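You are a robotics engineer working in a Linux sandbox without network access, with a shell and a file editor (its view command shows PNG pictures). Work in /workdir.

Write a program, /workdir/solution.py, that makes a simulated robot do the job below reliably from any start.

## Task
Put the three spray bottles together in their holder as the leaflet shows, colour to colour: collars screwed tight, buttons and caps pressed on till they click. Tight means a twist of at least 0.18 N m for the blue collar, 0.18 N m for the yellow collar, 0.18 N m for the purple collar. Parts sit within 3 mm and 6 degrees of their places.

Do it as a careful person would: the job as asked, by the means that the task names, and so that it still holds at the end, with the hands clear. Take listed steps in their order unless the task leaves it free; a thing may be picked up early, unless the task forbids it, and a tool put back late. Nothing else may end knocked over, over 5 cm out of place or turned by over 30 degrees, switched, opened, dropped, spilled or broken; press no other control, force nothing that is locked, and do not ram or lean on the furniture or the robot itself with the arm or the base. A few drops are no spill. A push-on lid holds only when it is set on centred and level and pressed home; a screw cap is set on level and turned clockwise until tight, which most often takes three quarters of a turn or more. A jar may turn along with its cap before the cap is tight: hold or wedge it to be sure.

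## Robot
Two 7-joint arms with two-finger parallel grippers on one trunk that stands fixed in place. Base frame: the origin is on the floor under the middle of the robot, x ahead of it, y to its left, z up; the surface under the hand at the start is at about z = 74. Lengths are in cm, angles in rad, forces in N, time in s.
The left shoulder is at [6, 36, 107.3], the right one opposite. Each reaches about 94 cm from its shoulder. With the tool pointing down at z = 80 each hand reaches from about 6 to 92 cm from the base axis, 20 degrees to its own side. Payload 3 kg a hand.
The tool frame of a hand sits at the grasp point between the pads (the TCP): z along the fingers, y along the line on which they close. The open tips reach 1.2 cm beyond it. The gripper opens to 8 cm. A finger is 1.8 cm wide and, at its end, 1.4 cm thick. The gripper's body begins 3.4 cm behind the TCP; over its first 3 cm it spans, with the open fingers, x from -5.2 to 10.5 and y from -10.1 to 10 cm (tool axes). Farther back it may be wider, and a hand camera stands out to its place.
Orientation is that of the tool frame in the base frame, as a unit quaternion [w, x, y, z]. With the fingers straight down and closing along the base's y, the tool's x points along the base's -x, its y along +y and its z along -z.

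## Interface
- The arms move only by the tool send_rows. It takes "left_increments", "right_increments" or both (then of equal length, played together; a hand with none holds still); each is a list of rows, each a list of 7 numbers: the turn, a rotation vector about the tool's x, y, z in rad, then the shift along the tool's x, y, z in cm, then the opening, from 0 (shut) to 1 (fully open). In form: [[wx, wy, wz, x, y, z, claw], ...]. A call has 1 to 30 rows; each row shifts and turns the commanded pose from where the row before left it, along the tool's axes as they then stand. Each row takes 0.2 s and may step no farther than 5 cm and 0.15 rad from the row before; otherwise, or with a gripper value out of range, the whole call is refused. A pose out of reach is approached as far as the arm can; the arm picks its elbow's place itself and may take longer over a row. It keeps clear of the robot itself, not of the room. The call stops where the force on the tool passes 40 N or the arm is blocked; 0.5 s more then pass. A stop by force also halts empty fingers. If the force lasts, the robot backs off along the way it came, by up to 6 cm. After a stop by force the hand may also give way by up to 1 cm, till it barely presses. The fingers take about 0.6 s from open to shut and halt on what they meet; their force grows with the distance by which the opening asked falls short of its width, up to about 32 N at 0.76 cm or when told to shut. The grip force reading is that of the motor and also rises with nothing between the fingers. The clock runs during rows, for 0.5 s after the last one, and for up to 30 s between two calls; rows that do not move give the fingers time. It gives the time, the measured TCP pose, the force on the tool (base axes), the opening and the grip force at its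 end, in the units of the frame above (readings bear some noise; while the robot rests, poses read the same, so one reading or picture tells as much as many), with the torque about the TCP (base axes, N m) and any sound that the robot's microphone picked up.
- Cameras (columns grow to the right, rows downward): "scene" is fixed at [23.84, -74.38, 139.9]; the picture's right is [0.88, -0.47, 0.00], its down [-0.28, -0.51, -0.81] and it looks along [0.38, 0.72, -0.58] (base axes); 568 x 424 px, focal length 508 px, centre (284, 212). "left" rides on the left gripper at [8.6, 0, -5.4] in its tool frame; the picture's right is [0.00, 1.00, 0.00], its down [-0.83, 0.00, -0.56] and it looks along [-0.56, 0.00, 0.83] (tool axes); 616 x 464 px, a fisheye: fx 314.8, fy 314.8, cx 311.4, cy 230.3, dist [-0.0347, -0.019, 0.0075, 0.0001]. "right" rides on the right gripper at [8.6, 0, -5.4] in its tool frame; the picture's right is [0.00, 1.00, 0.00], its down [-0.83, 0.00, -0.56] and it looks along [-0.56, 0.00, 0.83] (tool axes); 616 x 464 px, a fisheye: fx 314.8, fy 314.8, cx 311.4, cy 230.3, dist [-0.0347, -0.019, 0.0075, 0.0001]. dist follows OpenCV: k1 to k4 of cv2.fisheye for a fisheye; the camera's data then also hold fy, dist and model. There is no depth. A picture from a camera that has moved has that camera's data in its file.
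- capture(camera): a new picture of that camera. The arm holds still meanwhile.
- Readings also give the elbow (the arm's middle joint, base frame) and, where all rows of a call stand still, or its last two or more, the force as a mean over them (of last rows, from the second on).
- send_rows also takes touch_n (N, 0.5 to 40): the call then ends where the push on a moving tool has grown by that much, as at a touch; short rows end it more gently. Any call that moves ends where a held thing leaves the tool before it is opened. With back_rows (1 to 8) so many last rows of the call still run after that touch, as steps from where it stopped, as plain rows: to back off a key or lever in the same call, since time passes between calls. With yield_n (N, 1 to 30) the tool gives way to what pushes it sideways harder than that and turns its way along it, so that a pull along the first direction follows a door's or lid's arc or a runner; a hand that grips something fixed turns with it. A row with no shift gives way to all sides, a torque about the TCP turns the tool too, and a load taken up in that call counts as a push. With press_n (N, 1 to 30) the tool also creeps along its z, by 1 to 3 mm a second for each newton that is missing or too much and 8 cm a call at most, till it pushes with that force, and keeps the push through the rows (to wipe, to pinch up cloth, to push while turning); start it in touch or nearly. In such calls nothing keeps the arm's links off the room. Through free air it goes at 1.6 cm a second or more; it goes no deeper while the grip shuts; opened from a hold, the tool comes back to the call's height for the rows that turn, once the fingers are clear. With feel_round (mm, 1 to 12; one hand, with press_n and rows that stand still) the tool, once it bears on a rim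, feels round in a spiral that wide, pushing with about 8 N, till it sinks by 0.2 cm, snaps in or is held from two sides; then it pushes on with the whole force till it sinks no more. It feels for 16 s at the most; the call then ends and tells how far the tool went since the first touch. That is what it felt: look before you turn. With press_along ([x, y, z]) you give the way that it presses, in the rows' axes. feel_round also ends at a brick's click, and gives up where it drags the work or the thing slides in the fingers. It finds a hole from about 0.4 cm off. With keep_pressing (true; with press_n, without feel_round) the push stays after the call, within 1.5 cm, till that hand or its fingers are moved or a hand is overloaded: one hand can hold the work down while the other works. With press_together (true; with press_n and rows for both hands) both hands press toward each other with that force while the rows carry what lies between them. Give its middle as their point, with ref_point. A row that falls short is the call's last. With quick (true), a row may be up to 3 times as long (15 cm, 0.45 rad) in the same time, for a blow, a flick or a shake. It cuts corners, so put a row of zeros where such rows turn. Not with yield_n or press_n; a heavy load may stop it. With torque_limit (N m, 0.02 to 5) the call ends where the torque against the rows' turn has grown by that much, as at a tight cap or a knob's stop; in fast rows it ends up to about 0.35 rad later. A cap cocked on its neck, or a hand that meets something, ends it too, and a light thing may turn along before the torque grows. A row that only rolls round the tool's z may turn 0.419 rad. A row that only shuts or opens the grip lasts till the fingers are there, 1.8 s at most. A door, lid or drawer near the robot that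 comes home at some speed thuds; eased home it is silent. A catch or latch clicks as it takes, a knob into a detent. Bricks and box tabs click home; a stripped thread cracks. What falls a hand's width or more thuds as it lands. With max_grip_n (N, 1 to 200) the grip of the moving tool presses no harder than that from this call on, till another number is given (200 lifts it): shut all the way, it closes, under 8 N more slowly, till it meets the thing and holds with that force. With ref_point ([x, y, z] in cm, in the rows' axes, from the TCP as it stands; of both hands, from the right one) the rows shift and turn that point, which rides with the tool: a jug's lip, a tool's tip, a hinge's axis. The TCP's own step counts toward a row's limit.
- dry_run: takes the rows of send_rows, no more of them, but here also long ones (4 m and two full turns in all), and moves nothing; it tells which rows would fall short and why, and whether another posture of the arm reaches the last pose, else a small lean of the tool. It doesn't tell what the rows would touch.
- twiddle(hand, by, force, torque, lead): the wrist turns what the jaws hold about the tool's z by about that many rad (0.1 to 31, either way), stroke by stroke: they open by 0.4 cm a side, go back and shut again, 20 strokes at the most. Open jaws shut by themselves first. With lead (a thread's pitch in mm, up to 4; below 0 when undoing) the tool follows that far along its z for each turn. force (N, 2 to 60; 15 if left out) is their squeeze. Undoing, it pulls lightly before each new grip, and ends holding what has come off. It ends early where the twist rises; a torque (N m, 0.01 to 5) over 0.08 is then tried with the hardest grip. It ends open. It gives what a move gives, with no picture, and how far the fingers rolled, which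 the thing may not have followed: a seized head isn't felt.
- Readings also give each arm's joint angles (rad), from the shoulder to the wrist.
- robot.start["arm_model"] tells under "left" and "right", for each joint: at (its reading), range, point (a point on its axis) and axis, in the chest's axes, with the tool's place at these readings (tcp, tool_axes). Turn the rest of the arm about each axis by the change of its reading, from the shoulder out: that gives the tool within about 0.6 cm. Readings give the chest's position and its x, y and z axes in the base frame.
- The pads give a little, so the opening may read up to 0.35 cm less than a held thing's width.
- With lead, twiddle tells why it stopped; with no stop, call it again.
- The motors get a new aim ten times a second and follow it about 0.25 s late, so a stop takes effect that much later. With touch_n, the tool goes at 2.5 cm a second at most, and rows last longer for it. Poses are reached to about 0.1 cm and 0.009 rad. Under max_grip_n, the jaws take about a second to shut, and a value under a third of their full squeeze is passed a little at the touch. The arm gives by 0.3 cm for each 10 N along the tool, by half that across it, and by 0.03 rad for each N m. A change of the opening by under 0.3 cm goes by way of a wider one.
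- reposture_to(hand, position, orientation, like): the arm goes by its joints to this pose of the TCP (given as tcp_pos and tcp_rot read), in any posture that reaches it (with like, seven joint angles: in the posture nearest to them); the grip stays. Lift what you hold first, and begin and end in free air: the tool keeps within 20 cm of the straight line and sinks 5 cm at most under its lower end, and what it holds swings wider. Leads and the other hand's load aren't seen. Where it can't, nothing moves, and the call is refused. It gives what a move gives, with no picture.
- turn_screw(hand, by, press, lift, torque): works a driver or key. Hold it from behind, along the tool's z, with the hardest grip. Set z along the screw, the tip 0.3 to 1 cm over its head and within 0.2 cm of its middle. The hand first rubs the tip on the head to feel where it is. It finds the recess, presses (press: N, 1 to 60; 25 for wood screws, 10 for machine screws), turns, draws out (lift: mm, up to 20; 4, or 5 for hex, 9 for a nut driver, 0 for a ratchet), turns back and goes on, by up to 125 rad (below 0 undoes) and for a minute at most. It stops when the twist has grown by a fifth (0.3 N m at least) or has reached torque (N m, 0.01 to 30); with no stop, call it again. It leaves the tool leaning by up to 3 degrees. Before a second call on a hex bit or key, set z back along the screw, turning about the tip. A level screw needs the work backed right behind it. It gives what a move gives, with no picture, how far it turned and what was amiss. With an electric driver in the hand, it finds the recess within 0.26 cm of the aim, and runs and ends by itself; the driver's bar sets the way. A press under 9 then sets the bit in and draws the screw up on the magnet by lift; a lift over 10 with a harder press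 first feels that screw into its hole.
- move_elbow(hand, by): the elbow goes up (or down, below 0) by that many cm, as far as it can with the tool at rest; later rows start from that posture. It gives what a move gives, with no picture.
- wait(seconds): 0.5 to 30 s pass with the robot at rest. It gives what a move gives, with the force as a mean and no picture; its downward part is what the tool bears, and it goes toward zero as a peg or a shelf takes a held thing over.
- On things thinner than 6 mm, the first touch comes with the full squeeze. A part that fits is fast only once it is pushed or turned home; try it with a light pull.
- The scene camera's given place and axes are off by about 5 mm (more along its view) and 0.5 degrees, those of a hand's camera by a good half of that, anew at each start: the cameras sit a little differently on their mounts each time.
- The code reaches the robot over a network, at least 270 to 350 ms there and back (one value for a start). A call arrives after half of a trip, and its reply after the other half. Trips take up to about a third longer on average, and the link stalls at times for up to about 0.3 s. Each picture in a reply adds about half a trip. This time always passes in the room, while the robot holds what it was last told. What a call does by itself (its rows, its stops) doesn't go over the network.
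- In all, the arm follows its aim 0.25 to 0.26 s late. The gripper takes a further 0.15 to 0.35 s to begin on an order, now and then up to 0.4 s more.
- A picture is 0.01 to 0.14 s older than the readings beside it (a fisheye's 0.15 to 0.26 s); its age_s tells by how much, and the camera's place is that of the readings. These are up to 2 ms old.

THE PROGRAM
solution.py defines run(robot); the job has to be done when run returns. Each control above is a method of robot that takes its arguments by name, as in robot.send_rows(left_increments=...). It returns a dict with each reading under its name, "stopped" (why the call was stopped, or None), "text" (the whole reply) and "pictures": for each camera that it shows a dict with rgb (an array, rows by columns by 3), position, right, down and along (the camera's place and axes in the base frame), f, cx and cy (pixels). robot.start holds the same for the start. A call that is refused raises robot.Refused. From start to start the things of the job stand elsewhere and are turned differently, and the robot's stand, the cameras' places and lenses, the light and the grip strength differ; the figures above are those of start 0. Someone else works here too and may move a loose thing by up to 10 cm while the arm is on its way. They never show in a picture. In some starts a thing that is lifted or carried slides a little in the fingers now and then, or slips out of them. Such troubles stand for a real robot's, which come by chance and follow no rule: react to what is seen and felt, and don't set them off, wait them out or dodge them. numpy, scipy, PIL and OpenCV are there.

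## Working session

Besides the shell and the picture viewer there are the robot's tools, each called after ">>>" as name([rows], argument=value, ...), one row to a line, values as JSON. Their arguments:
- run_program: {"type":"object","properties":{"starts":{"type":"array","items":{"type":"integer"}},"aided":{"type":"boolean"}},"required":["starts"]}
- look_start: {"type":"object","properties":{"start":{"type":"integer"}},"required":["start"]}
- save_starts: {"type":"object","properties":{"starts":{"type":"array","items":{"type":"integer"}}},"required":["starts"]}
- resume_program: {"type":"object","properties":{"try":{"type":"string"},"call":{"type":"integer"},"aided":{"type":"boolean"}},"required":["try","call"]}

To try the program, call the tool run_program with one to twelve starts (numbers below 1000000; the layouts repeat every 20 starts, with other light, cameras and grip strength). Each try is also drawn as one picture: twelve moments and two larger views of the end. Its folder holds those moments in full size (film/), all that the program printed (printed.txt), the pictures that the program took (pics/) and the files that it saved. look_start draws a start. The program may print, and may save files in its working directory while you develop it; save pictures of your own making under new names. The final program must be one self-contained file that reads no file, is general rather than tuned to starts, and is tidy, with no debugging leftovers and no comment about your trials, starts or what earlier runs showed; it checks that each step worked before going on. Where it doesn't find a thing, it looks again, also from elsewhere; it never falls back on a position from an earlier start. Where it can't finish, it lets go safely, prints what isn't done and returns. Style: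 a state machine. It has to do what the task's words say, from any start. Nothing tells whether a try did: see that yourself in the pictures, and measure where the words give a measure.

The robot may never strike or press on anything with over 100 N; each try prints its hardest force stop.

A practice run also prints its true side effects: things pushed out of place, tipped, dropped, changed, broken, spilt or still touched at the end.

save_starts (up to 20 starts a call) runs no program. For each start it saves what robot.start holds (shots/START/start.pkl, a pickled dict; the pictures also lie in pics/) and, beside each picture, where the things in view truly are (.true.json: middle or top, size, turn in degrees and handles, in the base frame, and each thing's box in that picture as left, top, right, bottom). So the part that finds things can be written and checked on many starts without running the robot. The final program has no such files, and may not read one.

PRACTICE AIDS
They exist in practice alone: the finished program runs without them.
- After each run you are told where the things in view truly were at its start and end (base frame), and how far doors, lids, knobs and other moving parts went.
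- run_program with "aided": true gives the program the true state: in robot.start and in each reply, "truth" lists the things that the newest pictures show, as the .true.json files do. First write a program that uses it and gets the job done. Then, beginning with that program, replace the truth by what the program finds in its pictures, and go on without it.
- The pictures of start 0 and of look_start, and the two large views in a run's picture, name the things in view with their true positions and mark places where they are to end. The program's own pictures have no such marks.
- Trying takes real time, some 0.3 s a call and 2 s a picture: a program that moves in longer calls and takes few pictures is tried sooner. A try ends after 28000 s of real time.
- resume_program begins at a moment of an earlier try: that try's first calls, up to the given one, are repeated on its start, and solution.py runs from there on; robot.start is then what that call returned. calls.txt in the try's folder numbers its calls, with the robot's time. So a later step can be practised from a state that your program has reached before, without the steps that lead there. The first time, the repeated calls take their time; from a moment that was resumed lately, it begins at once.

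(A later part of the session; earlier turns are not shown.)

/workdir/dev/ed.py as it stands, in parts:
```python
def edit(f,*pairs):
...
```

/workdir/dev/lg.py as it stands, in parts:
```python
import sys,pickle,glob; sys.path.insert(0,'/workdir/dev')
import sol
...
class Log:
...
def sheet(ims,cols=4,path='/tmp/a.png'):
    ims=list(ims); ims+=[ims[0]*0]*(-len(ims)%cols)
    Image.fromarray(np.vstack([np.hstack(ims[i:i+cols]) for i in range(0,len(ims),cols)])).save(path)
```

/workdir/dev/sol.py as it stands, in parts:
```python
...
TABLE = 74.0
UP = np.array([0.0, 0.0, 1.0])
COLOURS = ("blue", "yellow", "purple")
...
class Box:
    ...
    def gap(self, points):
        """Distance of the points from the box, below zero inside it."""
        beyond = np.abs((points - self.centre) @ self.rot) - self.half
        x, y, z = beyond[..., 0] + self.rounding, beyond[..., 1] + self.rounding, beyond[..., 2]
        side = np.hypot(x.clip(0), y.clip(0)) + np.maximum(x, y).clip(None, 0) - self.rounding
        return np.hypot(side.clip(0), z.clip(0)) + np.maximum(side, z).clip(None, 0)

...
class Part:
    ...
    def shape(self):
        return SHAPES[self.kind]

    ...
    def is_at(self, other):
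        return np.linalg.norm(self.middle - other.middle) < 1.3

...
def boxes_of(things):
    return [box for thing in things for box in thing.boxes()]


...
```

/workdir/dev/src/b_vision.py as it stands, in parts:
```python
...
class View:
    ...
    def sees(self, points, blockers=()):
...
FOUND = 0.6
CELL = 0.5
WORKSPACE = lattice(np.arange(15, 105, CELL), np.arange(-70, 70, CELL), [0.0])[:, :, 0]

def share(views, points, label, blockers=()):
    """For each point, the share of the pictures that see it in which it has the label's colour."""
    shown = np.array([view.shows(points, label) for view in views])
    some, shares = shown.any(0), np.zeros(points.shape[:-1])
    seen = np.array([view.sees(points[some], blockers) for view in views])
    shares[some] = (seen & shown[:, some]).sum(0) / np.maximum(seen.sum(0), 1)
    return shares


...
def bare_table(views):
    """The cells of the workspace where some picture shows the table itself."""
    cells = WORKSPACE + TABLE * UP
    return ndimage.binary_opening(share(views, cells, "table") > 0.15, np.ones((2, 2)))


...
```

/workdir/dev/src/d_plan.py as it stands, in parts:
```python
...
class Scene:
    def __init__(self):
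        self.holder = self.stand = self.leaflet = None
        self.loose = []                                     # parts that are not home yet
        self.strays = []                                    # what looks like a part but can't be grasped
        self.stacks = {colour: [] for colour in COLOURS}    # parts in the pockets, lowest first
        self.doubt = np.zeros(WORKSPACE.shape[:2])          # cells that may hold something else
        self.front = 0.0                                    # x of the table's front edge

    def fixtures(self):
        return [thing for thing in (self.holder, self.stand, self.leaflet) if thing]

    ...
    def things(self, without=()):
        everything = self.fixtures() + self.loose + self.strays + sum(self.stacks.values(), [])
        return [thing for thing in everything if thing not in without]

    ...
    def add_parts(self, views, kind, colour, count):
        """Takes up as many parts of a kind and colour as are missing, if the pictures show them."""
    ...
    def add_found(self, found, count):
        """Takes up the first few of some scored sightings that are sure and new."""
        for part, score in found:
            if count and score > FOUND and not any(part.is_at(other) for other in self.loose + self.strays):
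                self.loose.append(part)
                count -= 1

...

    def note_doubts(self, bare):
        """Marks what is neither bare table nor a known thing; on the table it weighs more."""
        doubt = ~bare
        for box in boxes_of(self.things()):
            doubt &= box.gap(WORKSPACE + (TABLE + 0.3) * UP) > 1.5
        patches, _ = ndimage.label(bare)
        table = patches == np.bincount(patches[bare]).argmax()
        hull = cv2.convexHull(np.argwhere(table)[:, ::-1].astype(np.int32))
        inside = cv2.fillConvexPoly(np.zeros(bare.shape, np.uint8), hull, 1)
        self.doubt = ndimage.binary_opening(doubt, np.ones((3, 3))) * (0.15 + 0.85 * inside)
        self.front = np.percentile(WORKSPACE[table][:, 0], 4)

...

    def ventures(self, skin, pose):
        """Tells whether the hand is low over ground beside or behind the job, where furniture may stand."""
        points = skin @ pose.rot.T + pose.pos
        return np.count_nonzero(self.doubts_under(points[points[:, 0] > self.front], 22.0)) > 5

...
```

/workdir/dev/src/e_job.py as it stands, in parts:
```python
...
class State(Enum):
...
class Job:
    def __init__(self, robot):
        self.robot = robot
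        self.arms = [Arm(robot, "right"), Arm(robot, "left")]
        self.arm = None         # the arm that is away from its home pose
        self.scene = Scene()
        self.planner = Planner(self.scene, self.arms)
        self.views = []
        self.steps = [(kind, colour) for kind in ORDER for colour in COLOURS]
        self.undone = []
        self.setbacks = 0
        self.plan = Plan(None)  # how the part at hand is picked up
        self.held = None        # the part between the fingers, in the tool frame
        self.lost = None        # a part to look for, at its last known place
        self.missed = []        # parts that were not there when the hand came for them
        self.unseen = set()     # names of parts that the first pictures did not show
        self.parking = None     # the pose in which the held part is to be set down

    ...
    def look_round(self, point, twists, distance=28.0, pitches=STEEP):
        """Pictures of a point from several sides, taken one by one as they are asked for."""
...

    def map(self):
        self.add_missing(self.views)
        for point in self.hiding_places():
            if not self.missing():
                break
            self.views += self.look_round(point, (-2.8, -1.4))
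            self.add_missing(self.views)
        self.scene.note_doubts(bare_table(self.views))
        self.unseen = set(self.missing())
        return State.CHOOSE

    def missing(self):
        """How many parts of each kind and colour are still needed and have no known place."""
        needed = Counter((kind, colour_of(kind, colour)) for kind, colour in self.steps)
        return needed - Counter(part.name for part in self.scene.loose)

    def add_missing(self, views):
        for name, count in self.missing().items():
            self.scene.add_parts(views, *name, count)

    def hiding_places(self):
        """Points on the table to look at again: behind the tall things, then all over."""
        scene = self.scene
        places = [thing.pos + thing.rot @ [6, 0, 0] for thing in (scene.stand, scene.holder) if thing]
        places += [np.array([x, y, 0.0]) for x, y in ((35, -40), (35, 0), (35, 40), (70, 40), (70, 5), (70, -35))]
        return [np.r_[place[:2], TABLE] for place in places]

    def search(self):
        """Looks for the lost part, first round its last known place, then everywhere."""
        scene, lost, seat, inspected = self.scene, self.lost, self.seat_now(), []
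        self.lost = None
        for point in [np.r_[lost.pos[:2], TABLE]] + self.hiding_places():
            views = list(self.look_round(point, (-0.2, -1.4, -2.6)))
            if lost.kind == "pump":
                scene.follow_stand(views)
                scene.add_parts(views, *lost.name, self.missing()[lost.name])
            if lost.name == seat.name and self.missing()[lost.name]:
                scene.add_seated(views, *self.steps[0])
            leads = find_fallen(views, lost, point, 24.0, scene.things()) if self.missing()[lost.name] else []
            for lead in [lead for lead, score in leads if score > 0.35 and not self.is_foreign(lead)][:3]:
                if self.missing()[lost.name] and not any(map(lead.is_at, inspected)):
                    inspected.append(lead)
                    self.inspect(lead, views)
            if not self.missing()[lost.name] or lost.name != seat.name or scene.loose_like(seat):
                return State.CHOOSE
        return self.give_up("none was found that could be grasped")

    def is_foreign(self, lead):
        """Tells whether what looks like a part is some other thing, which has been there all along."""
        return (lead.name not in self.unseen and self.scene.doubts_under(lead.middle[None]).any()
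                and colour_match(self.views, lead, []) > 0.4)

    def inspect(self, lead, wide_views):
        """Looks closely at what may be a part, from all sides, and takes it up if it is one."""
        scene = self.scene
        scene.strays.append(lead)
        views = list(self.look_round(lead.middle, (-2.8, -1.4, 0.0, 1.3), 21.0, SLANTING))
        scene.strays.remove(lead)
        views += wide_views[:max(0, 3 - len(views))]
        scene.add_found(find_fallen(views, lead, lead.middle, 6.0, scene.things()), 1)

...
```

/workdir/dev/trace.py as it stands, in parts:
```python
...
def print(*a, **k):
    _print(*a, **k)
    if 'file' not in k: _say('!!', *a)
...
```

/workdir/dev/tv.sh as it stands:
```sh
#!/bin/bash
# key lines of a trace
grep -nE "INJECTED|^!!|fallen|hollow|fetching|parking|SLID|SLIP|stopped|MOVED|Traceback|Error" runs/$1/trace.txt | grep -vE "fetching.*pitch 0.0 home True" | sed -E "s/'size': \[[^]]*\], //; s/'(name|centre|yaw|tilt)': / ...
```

```bash
cd /workdir; dev/tv.sh 028_start147 200 | grep -v twiddle | head -70
```

```text
67: parking [47. 30. 75.41] yaw -0.54 pitch -0.00
72: l50 t=131.6 n=10 p=[46.93 29.97 75.41] y=-0.54 pt=-0.00 w=1.37 f=[ 0.4 -0.4 0.4] mz=0.0 touch_n=3 stopped in row 10 (left hand): the force on the tool passed its limit at 40 N (the readings are fr
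78: MOVED {'spray button', [46.7, 29.9, 74.7], 93.0, 0
84: fallen button 3 24.0 [46.76 29.89 74.73] ax [-0. 0. 1.] 0.83 | [41.85 48.61 82.73] ax [-0. 0.99 0.13] 0.69 | [42.64 50.39 77.55] ax [-0.12 -0.97 -0.2 ] 0.65 |
93: fallen button 4 6.0 [46.75 29.88 74.73] ax [-0. 0. 1.] 0.87 |
94: hollow top 0.01/0.72 top 0.01/0.73 top 0.01/0.72 top 0.01/0.72
123: l82 t=206.6 n=2 p=[43.73 -3.52 80.99] y=-0.00 pt=-0.01 w=4.13 f=[0.2 0.7 0.6] mz=0.01 press_n=7 feel_round=3 the left tool went since the first touch: [-0.2, 0.04, 0.03] stopped in row 2 (left ha
131: fetching yellow bottle [47.17 9.6 74. ] cost 0.34 left yaw -1.41 pitch 0.1 home True at [47.17 9.6 80.28]
294: MOVED {'blue collar', [36.1, -11.0, 75.2], -160.0, 0
297:!! approach: the blue collar is not where it was seen
304: MOVED {'blue collar', [36.6, -10.5, 75.1], -162.0, 0
311: fallen blue collar 3 24.0 [ 36.61 -10.57 75.14] ax [0. 0. 1.] 0.88 | [41.56 -3.03 75.76] ax [-0.03 1. -0. ] 0.00 | [41.25 -4.6 75.76] ax [ 1. -0.02 -0. ] 0.00 |
321: fallen blue collar 4 6.0 [ 36.61 -10.56 75.14] ax [ 0. -0. 1.] 0.89 | [41.76 -4.04 75.76] ax [ 0.03 1. -0. ] 0.00 |
323: fetching blue collar [ 36.61 -10.56 74. ] cost 1.58 left yaw 0.20 pitch -0.3 home True at [ 36.61 -10.56 75.71]
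339: SLID [43.63 -3.48 88.55] tilt 0.008 off [-0.02 0.01 0.2 ] px 6.0 sup [0.39, 0.85]
343: SLID [43.7 -3.52 89.99] tilt 0.008 off [-0.02 0.01 0.2 ] px 6.0 sup [0.42, 0.88]
546: fetching button [37.88 52.46 74. ] cost 3.60 left yaw 0.39 pitch 0.1 home True at [37.88 52.46 75.48]
552:!! approach: the button is not where it was seen
566: fallen button 3 24.0 [43.63 50.69 74.75] ax [-0.05 -1. -0. ] 0.74 | [43.63 50.69 74.75] ax [-0.05 -1. -0. ] 0.74 | [38.39 55.31 74.75] ax [ 0.04 -1. -0. ] 0.70 |
572: fallen button 3 6.0 [42.95 50.77 74.72] ax [ 0. -0. -1.] 0.61 | [38.47 50.71 74.72] ax [-0. -0. -1.] 0.60 | [42.95 50.79 74.72] ax [ 0. -0. -1.] 0.59 |
573: hollow bottom 0.24/0.97 bottom 0.30/0.98 bottom 0.35/0.90
575: fetching button [42.95 50.77 75.45] cost 12.49 left yaw -2.75 pitch -0.5 home False at [42.95 50.77 75.68]
582:!! approach: the button is not where it was seen
597: fallen button 3 24.0 [37.89 50.76 74.72] ax [-0. 0. -1.] 0.67 | [37.87 51.78 74.73] ax [-0. 0. -1.] 0.58 | [42.82 50.97 74.75] ax [-0.72 0.69 -0. ] 0.58 |
606: fallen button 3 6.0 [32.82 51.98 74.75] ax [-1. 0.03 -0. ] 0.67 | [42.8 52.37 74.75] ax [-0.99 0.16 -0. ] 0.62 | [37.97 51.95 74.75] ax [1. 0.03 0. ] 0.61 |
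607: hollow
609: fetching button [33.54 51.96 74.75] cost 11.81 left yaw -0.03 pitch 0.2 home False at [32.22 52. 75.55]
615:!! approach: the button is not where it was seen
630: fallen button 3 24.0 [33.09 50.73 77. ] ax [-0. 1. 0.03] 0.69 | [27.48 51.68 74.75] ax [ 0.09 -1. 0. ] 0.67 | [37.86 50.92 74.75] ax [ 0.99 -0.11 -0. ] 0.63 |
636: fallen button 3 6.0 [33.62 50.82 74.75] ax [0.04 1. 0. ] 0.64 | [33.62 50.82 74.75] ax [0.04 1. 0. ] 0.62 | [38.89 50.78 74.75] ax [-0.02 1. 0. ] 0.62 |
637: hollow
639: fetching button [33.59 50.09 74.75] cost 4.58 left yaw -1.61 pitch -0.5 home False at [33.65 51.66 75.68]
644:!! approach: the button is not where it was seen
659: fallen button 3 24.0 [33.57 51.55 74.75] ax [-0.06 1. 0. ] 0.66 | [33.57 51.55 74.75] ax [-0.06 1. 0. ] 0.66 | [38.84 51.49 74.75] ax [-0.01 1. -0. ] 0.61 |
668: fallen button 3 6.0 [33.1 51.14 77.16] ax [-0.03 -0.98 0.18] 0.51 | [38.09 53.59 74.75] ax [-0.09 1. 0. ] 0.50 | [33.08 56.2 74.75] ax [-0.96 -0.29 0. ] 0.44 |
669: hollow bottom 0.21/0.41 top 0.03/0.61
676: fallen button 3 6.0 [42.48 52.22 74.75] ax [ 1. -0.04 0. ] 0.65 | [32.45 55.96 74.75] ax [-0.01 -1. -0. ] 0.54 | [37.17 53.46 74.75] ax [0.06 1. 0. ] 0.54 |
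677: hollow bottom 0.08/0.49
679: fetching button [41.75 52.25 74.75] cost 5.05 left yaw -0.04 pitch 0.8 home False at [43.44 52.18 75.68]
686: fetching button [42.21 51.83 74.75] cost 5.04 left yaw 0.02 pitch 0.8 home False at [43.89 51.86 75.68]
694:!! grasp: the hand met something on its way down
699: fetching button [42.21 51.83 74.75] cost 10.04 left yaw 0.02 pitch 0.8 home False at [43.89 51.86 75.68]
706: fetching button [41.62 51.69 74.75] cost 10.05 left yaw -0.01 pitch 0.8 home False at [43.31 51.68 75.68]
713: fetching button [42.26 51.74 74.75] cost 10.05 left yaw -0.02 pitch 0.8 home False at [43.94 51.71 75.68]
721:!! grasp: the hand met something on its way down
726: fetching button [42.11 52. 74.75] cost 11.00 left yaw 0.00 pitch 0.0 home False at [43.21 52. 75.4 ]
734:!! grasp: the hand met something on its way down
739: fetching button [42.11 52. 74.75] cost 11.79 left yaw 0.00 pitch 0.3 home False at [43.52 52. 75.61]
747:!! grasp: the hand met something on its way down
752: fetching button [42.11 52. 74.75] cost 15.05 left yaw 0.00 pitch 0.8 home False at [43.79 52. 75.68]
760:!! grasp: the hand met something on its way down
765: fetching button [42.12 51.85 74.75] cost 16.00 left yaw 0.00 pitch 0.0 home False at [43.22 51.85 75.4 ]
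772: fetching button [41.03 51.73 74.75] cost 16.13 left yaw -0.01 pitch 0.0 home False at [42.13 51.72 75.4 ]
778:!! approach: the button is not where it was seen
793: fallen button 3 24.0 [37.37 51.36 74.75] ax [-1. -0.05 0. ] 0.70 | [42.44 51.33 74.75] ax [1. 0.08 0. ] 0.67 | [37.39 51.42 74.75] ax [-1. -0.06 0. ] 0.64 |
799: fallen button 3 6.0 [37.86 51.95 74.75] ax [1. 0.01 0. ] 0.78 | [32.67 51.65 74.75] ax [-1. -0.02 0. ] 0.71 | [43. 51.62 74.75] ax [-1. 0.03 -0. ] 0.68 |
800: hollow
802: fetching button [37.13 51.94 74.75] cost 5.05 left yaw 0.01 pitch 0.8 home False at [38.82 51.96 75.68]
810:!! grasp: the hand met something on its way down
881:!! not done: button of the purple bottle: too many setbacks; cap of the purple bottle
```

```bash
cd /workdir; dev/tv.sh 028_start143 200 | grep -v twiddle | head -24;  dev/tv.sh 028_start142 200 | grep -v twiddle | head
```

```text
83: r54 t=122.9 n=2 p=[43.83 -3.55 81.01] y=1.57 pt=0.00 w=4.13 f=[ 0.5 -0.6 0.9] mz=0.02 press_n=7 feel_round=3 the right tool went since the first touch: [-0.04, 0.03, -1.98] stopped in row 2 (right
91: fetching yellow bottle [ 58.95 -20.28 74. ] cost 0.56 right yaw 0.68 pitch 0.1 home True at [ 58.95 -20.28 80.28]
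149: r88 t=190.3 n=2 p=[ 43.64 -20.63 81.11] y=1.57 pt=-0.01 w=4.14 f=[0.4 0.7 0.3] mz=0.03 press_n=7 feel_round=3 the right tool went since the first touch: [-0.21, -0.05, 0.06] stopped in row 2 (rig
175: look #30 call 102 TRUE [43.9, -3.5, 83.6] foot 78.2 yaw -48.0 tilt 0 DIN [-0.15 -0.09 0.2 ] SLIP
248: fetching blue collar [ 35.78 -13.29 74. ] cost 0.89 left yaw -0.00 pitch -0.1 home True at [ 35.78 -13.29 75.58]
430: fetching button [ 39.63 -43.26 74. ] cost 0.30 right yaw -0.17 pitch 0.1 home True at [ 39.63 -43.26 75.48]
462: fetching button [ 25.02 -52.65 74. ] cost 4.85 right yaw -1.54 pitch 0.65 home True at [ 25.02 -52.65 75.7 ]
474: r279 t=717.4 n=30 p=[ 34.9 -30.87 85.9 ] y=-0.41 pt=0.65 w=0.0 f=[-0.1 0.1 0. ] mz=0.0 stopped in row 28 (right hand): the held thing left the tool
475:!! carry: the button has left the fingers
482: MOVED {'spray button', [45.1, -38.6, 74.7], 172.0, 93
489: fallen button 3 24.0 [ 44.98 -38.64 74.89] ax [-0.05 -1. 0.09] 0.80 | [ 21.11 -54.95 74.6 ] ax [ 0.98 0.1 -0.19] 0.52 | [ 43.58 -26.83 75.73] ax [ 0. -0. 1.] 0.52 |
499: fallen button 4 6.0 [ 45.02 -38.64 74.75] ax [ 0.04 1. -0. ] 0.78 |
500: hollow bottom 0.29/0.65 top 0.04/0.44
502: fetching button [ 53.94 -48.95 74. ] cost 5.06 right yaw 1.80 pitch -0.5 home True at [ 53.94 -48.95 75.68]
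535: fetching button [ 44.99 -39.36 74.75] cost inf 
536:!! there is no room to grasp the button
547: fallen button 3 24.0 [ 68.49 -11.84 75.15] ax [ 0.07 -1. 0.01] 0.52 | [67.83 -1.11 75.27] ax [ 0.17 -0.97 -0.17] 0.50 | [68.38 -9.05 75.15] ax [-0.18 -0.96 0.23] 0.49 |
558: fallen button 4 6.0 [ 69.2 -13.64 74.75] ax [ 0.94 -0.34 0. ] 0.00 | [ 69.31 -15.32 74.75] ax [ 0.98 -0.21 0. ] 0.00 | [68.59 -6.45 74.75] ax [-0.07 1. -0. ] 0.00 |
559: hollow bottom 0.10/0.54 bottom 0.06/0.56
571: fallen button 4 6.0 [70.9 1.3 80.5] ax [-0.4 0.89 0.19] 0.31 | [68.62 -3.47 74.75] ax [-0.99 0.16 -0. ] 0.00 | [68.22 1.67 75.25] ax [ 0.28 -0.96 -0. ] 0.00 |
572: hollow top 0.06/0.76
585: fallen button 4 6.0 [ 69.13 -13.44 74.75] ax [0.94 0.33 0. ] 0.00 | [68.66 -4.46 74.75] ax [-0.98 0.22 -0. ] 0.00 | [68.87 -8.07 74.75] ax [-0.99 0.15 -0. ] 0.00 |
586: hollow bottom 0.11/0.63
595: fallen button 3 24.0 [ 70.41 -39.24 74.86] ax [ 0.11 -0.99 -0.07] 0.45 | [ 69.9 -32.73 75.35] ax [-0.98 -0.07 -0.18] 0.42 | [ 70.15 -37.27 75.32] ax [-0.98 -0.05 -0.21] 0.40 |
72:!! seat: the blue bottle has slid too far in the fingers
74: parking [35. 20. 80.18] yaw 1.49 pitch 0.00
84: MOVED {'blue bottle', [35.0, 19.8, 78.6], -6.0, 0
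91: fallen blue bottle 3 24.0 [34.96 19.81 78.62] ax [-0. 0. 1.] 0.91 | [40.49 3.39 81.81] ax [ 0. -0. -1.] 0.29 |
100: fallen blue bottle 4 6.0 [34.94 19.82 78.62] ax [-0. -0. 1.] 0.87 | [34.94 19.82 78.62] ax [-0. -0. 1.] 0.86 |
161: r99 t=226.2 n=2 p=[43.82 -6.95 81.08] y=1.57 pt=0.01 w=4.13 f=[ 0. -0.3 0.4] mz=-0.03 press_n=7 feel_round=3 the right tool went since the first touch: [0.0, -0.02, -1.96] stopped in row 2 (right
169: fetching purple bottle [44.12 37.78 74. ] cost 0.66 left yaw -0.38 pitch 0.1 home True at [44.12 37.78 80.28]
545: fetching button [ 30.84 -33.61 74. ] cost 1.85 right yaw 0.67 pitch 0.5 home True at [ 30.84 -33.61 75.68]
584: fetching blue cap [ 36.99 -16.63 74. ] cost 1.47 left yaw -0.00 pitch -0.3 home True at [ 36.99 -16.63 76.81]
617: fetching yellow cap [ 34.33 -39.9 74. ] cost 1.18 right yaw -0.12 pitch 0.3 home True at [ 34.33 -39.9 76.81]
```

```bash
cd /workdir; grep "find white button" runs/028_start147/trace.txt runs/024_start107/trace.txt; grep -h "find white button" runs/02[4-8]*/trace.txt | sed -E 's/\[[^]]*\]//g' | awk '{print $6,$7}' | sort -n | tr '\n' ';' | cut -c1-700; echo; python3 - <<'E'
import sys; sys.path.insert(0,'/workdir/dev')
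from ed import edit
edit('d_plan.py',
("""        self.front = 0.0  ""","""        self.foreign = np.zeros(WORKSPACE.shape[:2], bool)  # cells on and round things of other jobs
        self.front = 0.0  """),
("""            if count and score > FOUND and not any(part.is_at(other) for other in self.loose + self.strays):
""","""            known = any(part.is_at(other) for other in self.loose + self.strays)
            if count and score > FOUND and not known and not self.is_foreign(part):
"""),
("    def note_doubts(self, bare):","    def ventures(self","""    def note_doubts(self, views):
        \"\"\"Marks what is neither bare table nor a known thing; on the table it weighs more.\"\"\"
        bare, cells = bare_table(views), WORKSPACE + TABLE * UP
        doubt = ~bare
        for box in boxes_of(self.things()):
            doubt &= box.gap(cells + 0.3 * UP) > 1.5
        patches, _ = ndimage.label(bare)
        table = patches == np.bincount(patches[bare]).argmax()
        hull = cv2.convexHull(np.argwhere(table)[:, ::-1].astype(np.int32))
        inside = cv2.fillConvexPoly(np.zeros(bare.shape, np.uint8), hull, 1)
        self.doubt = ndimage.binary_opening(doubt, np.ones((3, 3))) * (0.15 + 0.85 * inside)
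        self.front = np.percentile(WORKSPACE[table][:, 0], 4)
        shown = doubt & (sum(view.sees(cells, self.fixtures()) for view in views) > 1)
        patches, _ = ndimage.label(shown & ndimage.binary_erosion(inside, iterations=int(6 / CELL), border_value=1))
        clutter = (patches > 0) & (np.bincount(patches.ravel())[patches] * CELL ** 2 > 30)
        beyond = ndimage.binary_opening(shown, np.ones((14, 14)))
        self.foreign = ndimage.binary_dilation(clutter, iterations=int(3.5 / CELL)) | beyond

    def is_foreign(self, part):
        return self.foreign[cells_under(part.middle)]

    def doubts_under(self, points, height=11.0):
        \"\"\"For those of the points that are low, the doubt about the place under them.\"\"\"
        return self.doubt[cells_under(points[points[:, 2] < TABLE + height])]

"""))
edit('b_vision.py',("def share(views","""def cells_under(points):
    cells = np.rint((points[..., :2] - WORKSPACE[0, 0, :2]) / CELL).astype(int)
    return tuple(cells.clip(0, np.array(WORKSPACE.shape[:2]) - 1).T)


def share(views"""))
edit('e_job.py',("    def map(self):","    def missing(self):","""    def map(self):
        \"\"\"Finds the parts: first the coloured ones, so that the rest can be told from other clutter.\"\"\"
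        scene, places = self.scene, self.hiding_places()
        while True:
            self.add_missing(COLOURS)
            scene.note_doubts(self.views)
            self.add_missing(["white"])
            if not self.missing() or not places:
                break
            self.views += self.look_round(places.pop(0), (-2.8, -1.4))
        scene.note_doubts(self.views)
        return State.CHOOSE

"""),
("    def add_missing(self, views):","    def hiding_places(self):","""    def add_missing(self, colours):
        for (kind, colour), count in self.missing().items():
            if colour in colours:
                self.scene.add_parts(self.views, kind, colour, count)

"""),
("""        self.unseen = set()     # names of parts that the first pictures did not show
""",""),
("not self.is_foreign(lead)","not scene.is_foreign(lead)"),
("    def is_foreign(self, lead):","    def inspect(",""))
E
dev/build.sh trace; cat > /tmp/t9.py <<'E'
import sys,glob,time; sys.path.insert(0,'dev')
from lg import *
ims=[]
for i in range(100,120):
    L=Log(sorted(glob.glob(f'runs/02[45]_start{i}'))[-1][5:])
    first=[k for k in range(len(L)) if L.L[k]['tag']=='approach'][0]; sc=L[first].scene; V=[L[k] for k in range(first) if L.L[k]['tag']!='map']
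    white=[p for p in sc.loose if p.colour=='white']; sc.loose=[p for p in sc.loose if p not in white]
    t=time.time(); sc.note_doubts(V); t=time.time()-t; bare=bare_table(V)
    im=np.zeros(bare.shape+(3,),np.uint8); im[bare]=(90,140,90); im[sc.doubt>0]=(70,70,160); im[sc.foreign]=im[sc.foreign]//2+np.uint8([127,40,0])
    for b in boxes_of(sc.things()+white): im[b.gap(WORKSPACE+(TABLE+.3)*UP)<0.2]=(255,255,255)
    im=im[::-1,::-1].copy(); cv2.putText(im,str(i),(3,12),0,.45,(255,255,0)); ims.append(np.pad(im,((2,2),(2,2),(0,0))))
    bad=[(str(p),p.pos[:2]) for p in sc.loose+white if sc.is_foreign(p)]
    if bad: print(i,bad,t)
sheet(ims,4)
E
python3 /tmp/t9.py
```

```text
runs/028_start147/trace.txt:   find white button [ 38.34 -18.63] 0.88 [ 53.41 -14.85] 0.84 [37.88 52.46] 0.72 [42.55 52.38] 0.46 [37.43 61.3 ] 0.37
runs/024_start107/trace.txt:   find white button [ 53.4  -14.85] 0.86 [ 38.34 -18.64] 0.84 [32.78 52.52] 0.61 [42.49 52.38] 0.51 [37.43 61.22] 0.48
0.61 0.51;0.72 0.46;0.75 0.52;0.77 0.51;0.77 0.56;0.77 0.64;0.78 0.23;0.78 0.61;0.79 0.50;0.80 0.59;0.80 0.61;0.80 0.63;0.80 0.69;0.81 0.53;0.81 0.63;0.81 0.72;0.82 0.29;0.82 0.40;0.82 0.58;0.82 0.58;0.82 0.59;0.82 0.61;0.82 0.63;0.82 0.67;0.83 0.22;0.83 0.30;0.83 0.51;0.83 0.61;0.83 0.73;0.84 0.55;0.84 0.61;0.84 0.64;0.85 0.52;0.85 0.71;0.85 0.71;0.86 0.66;

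107 [('button', array([32.78, 52.52]))] 1.9811408519744873
```

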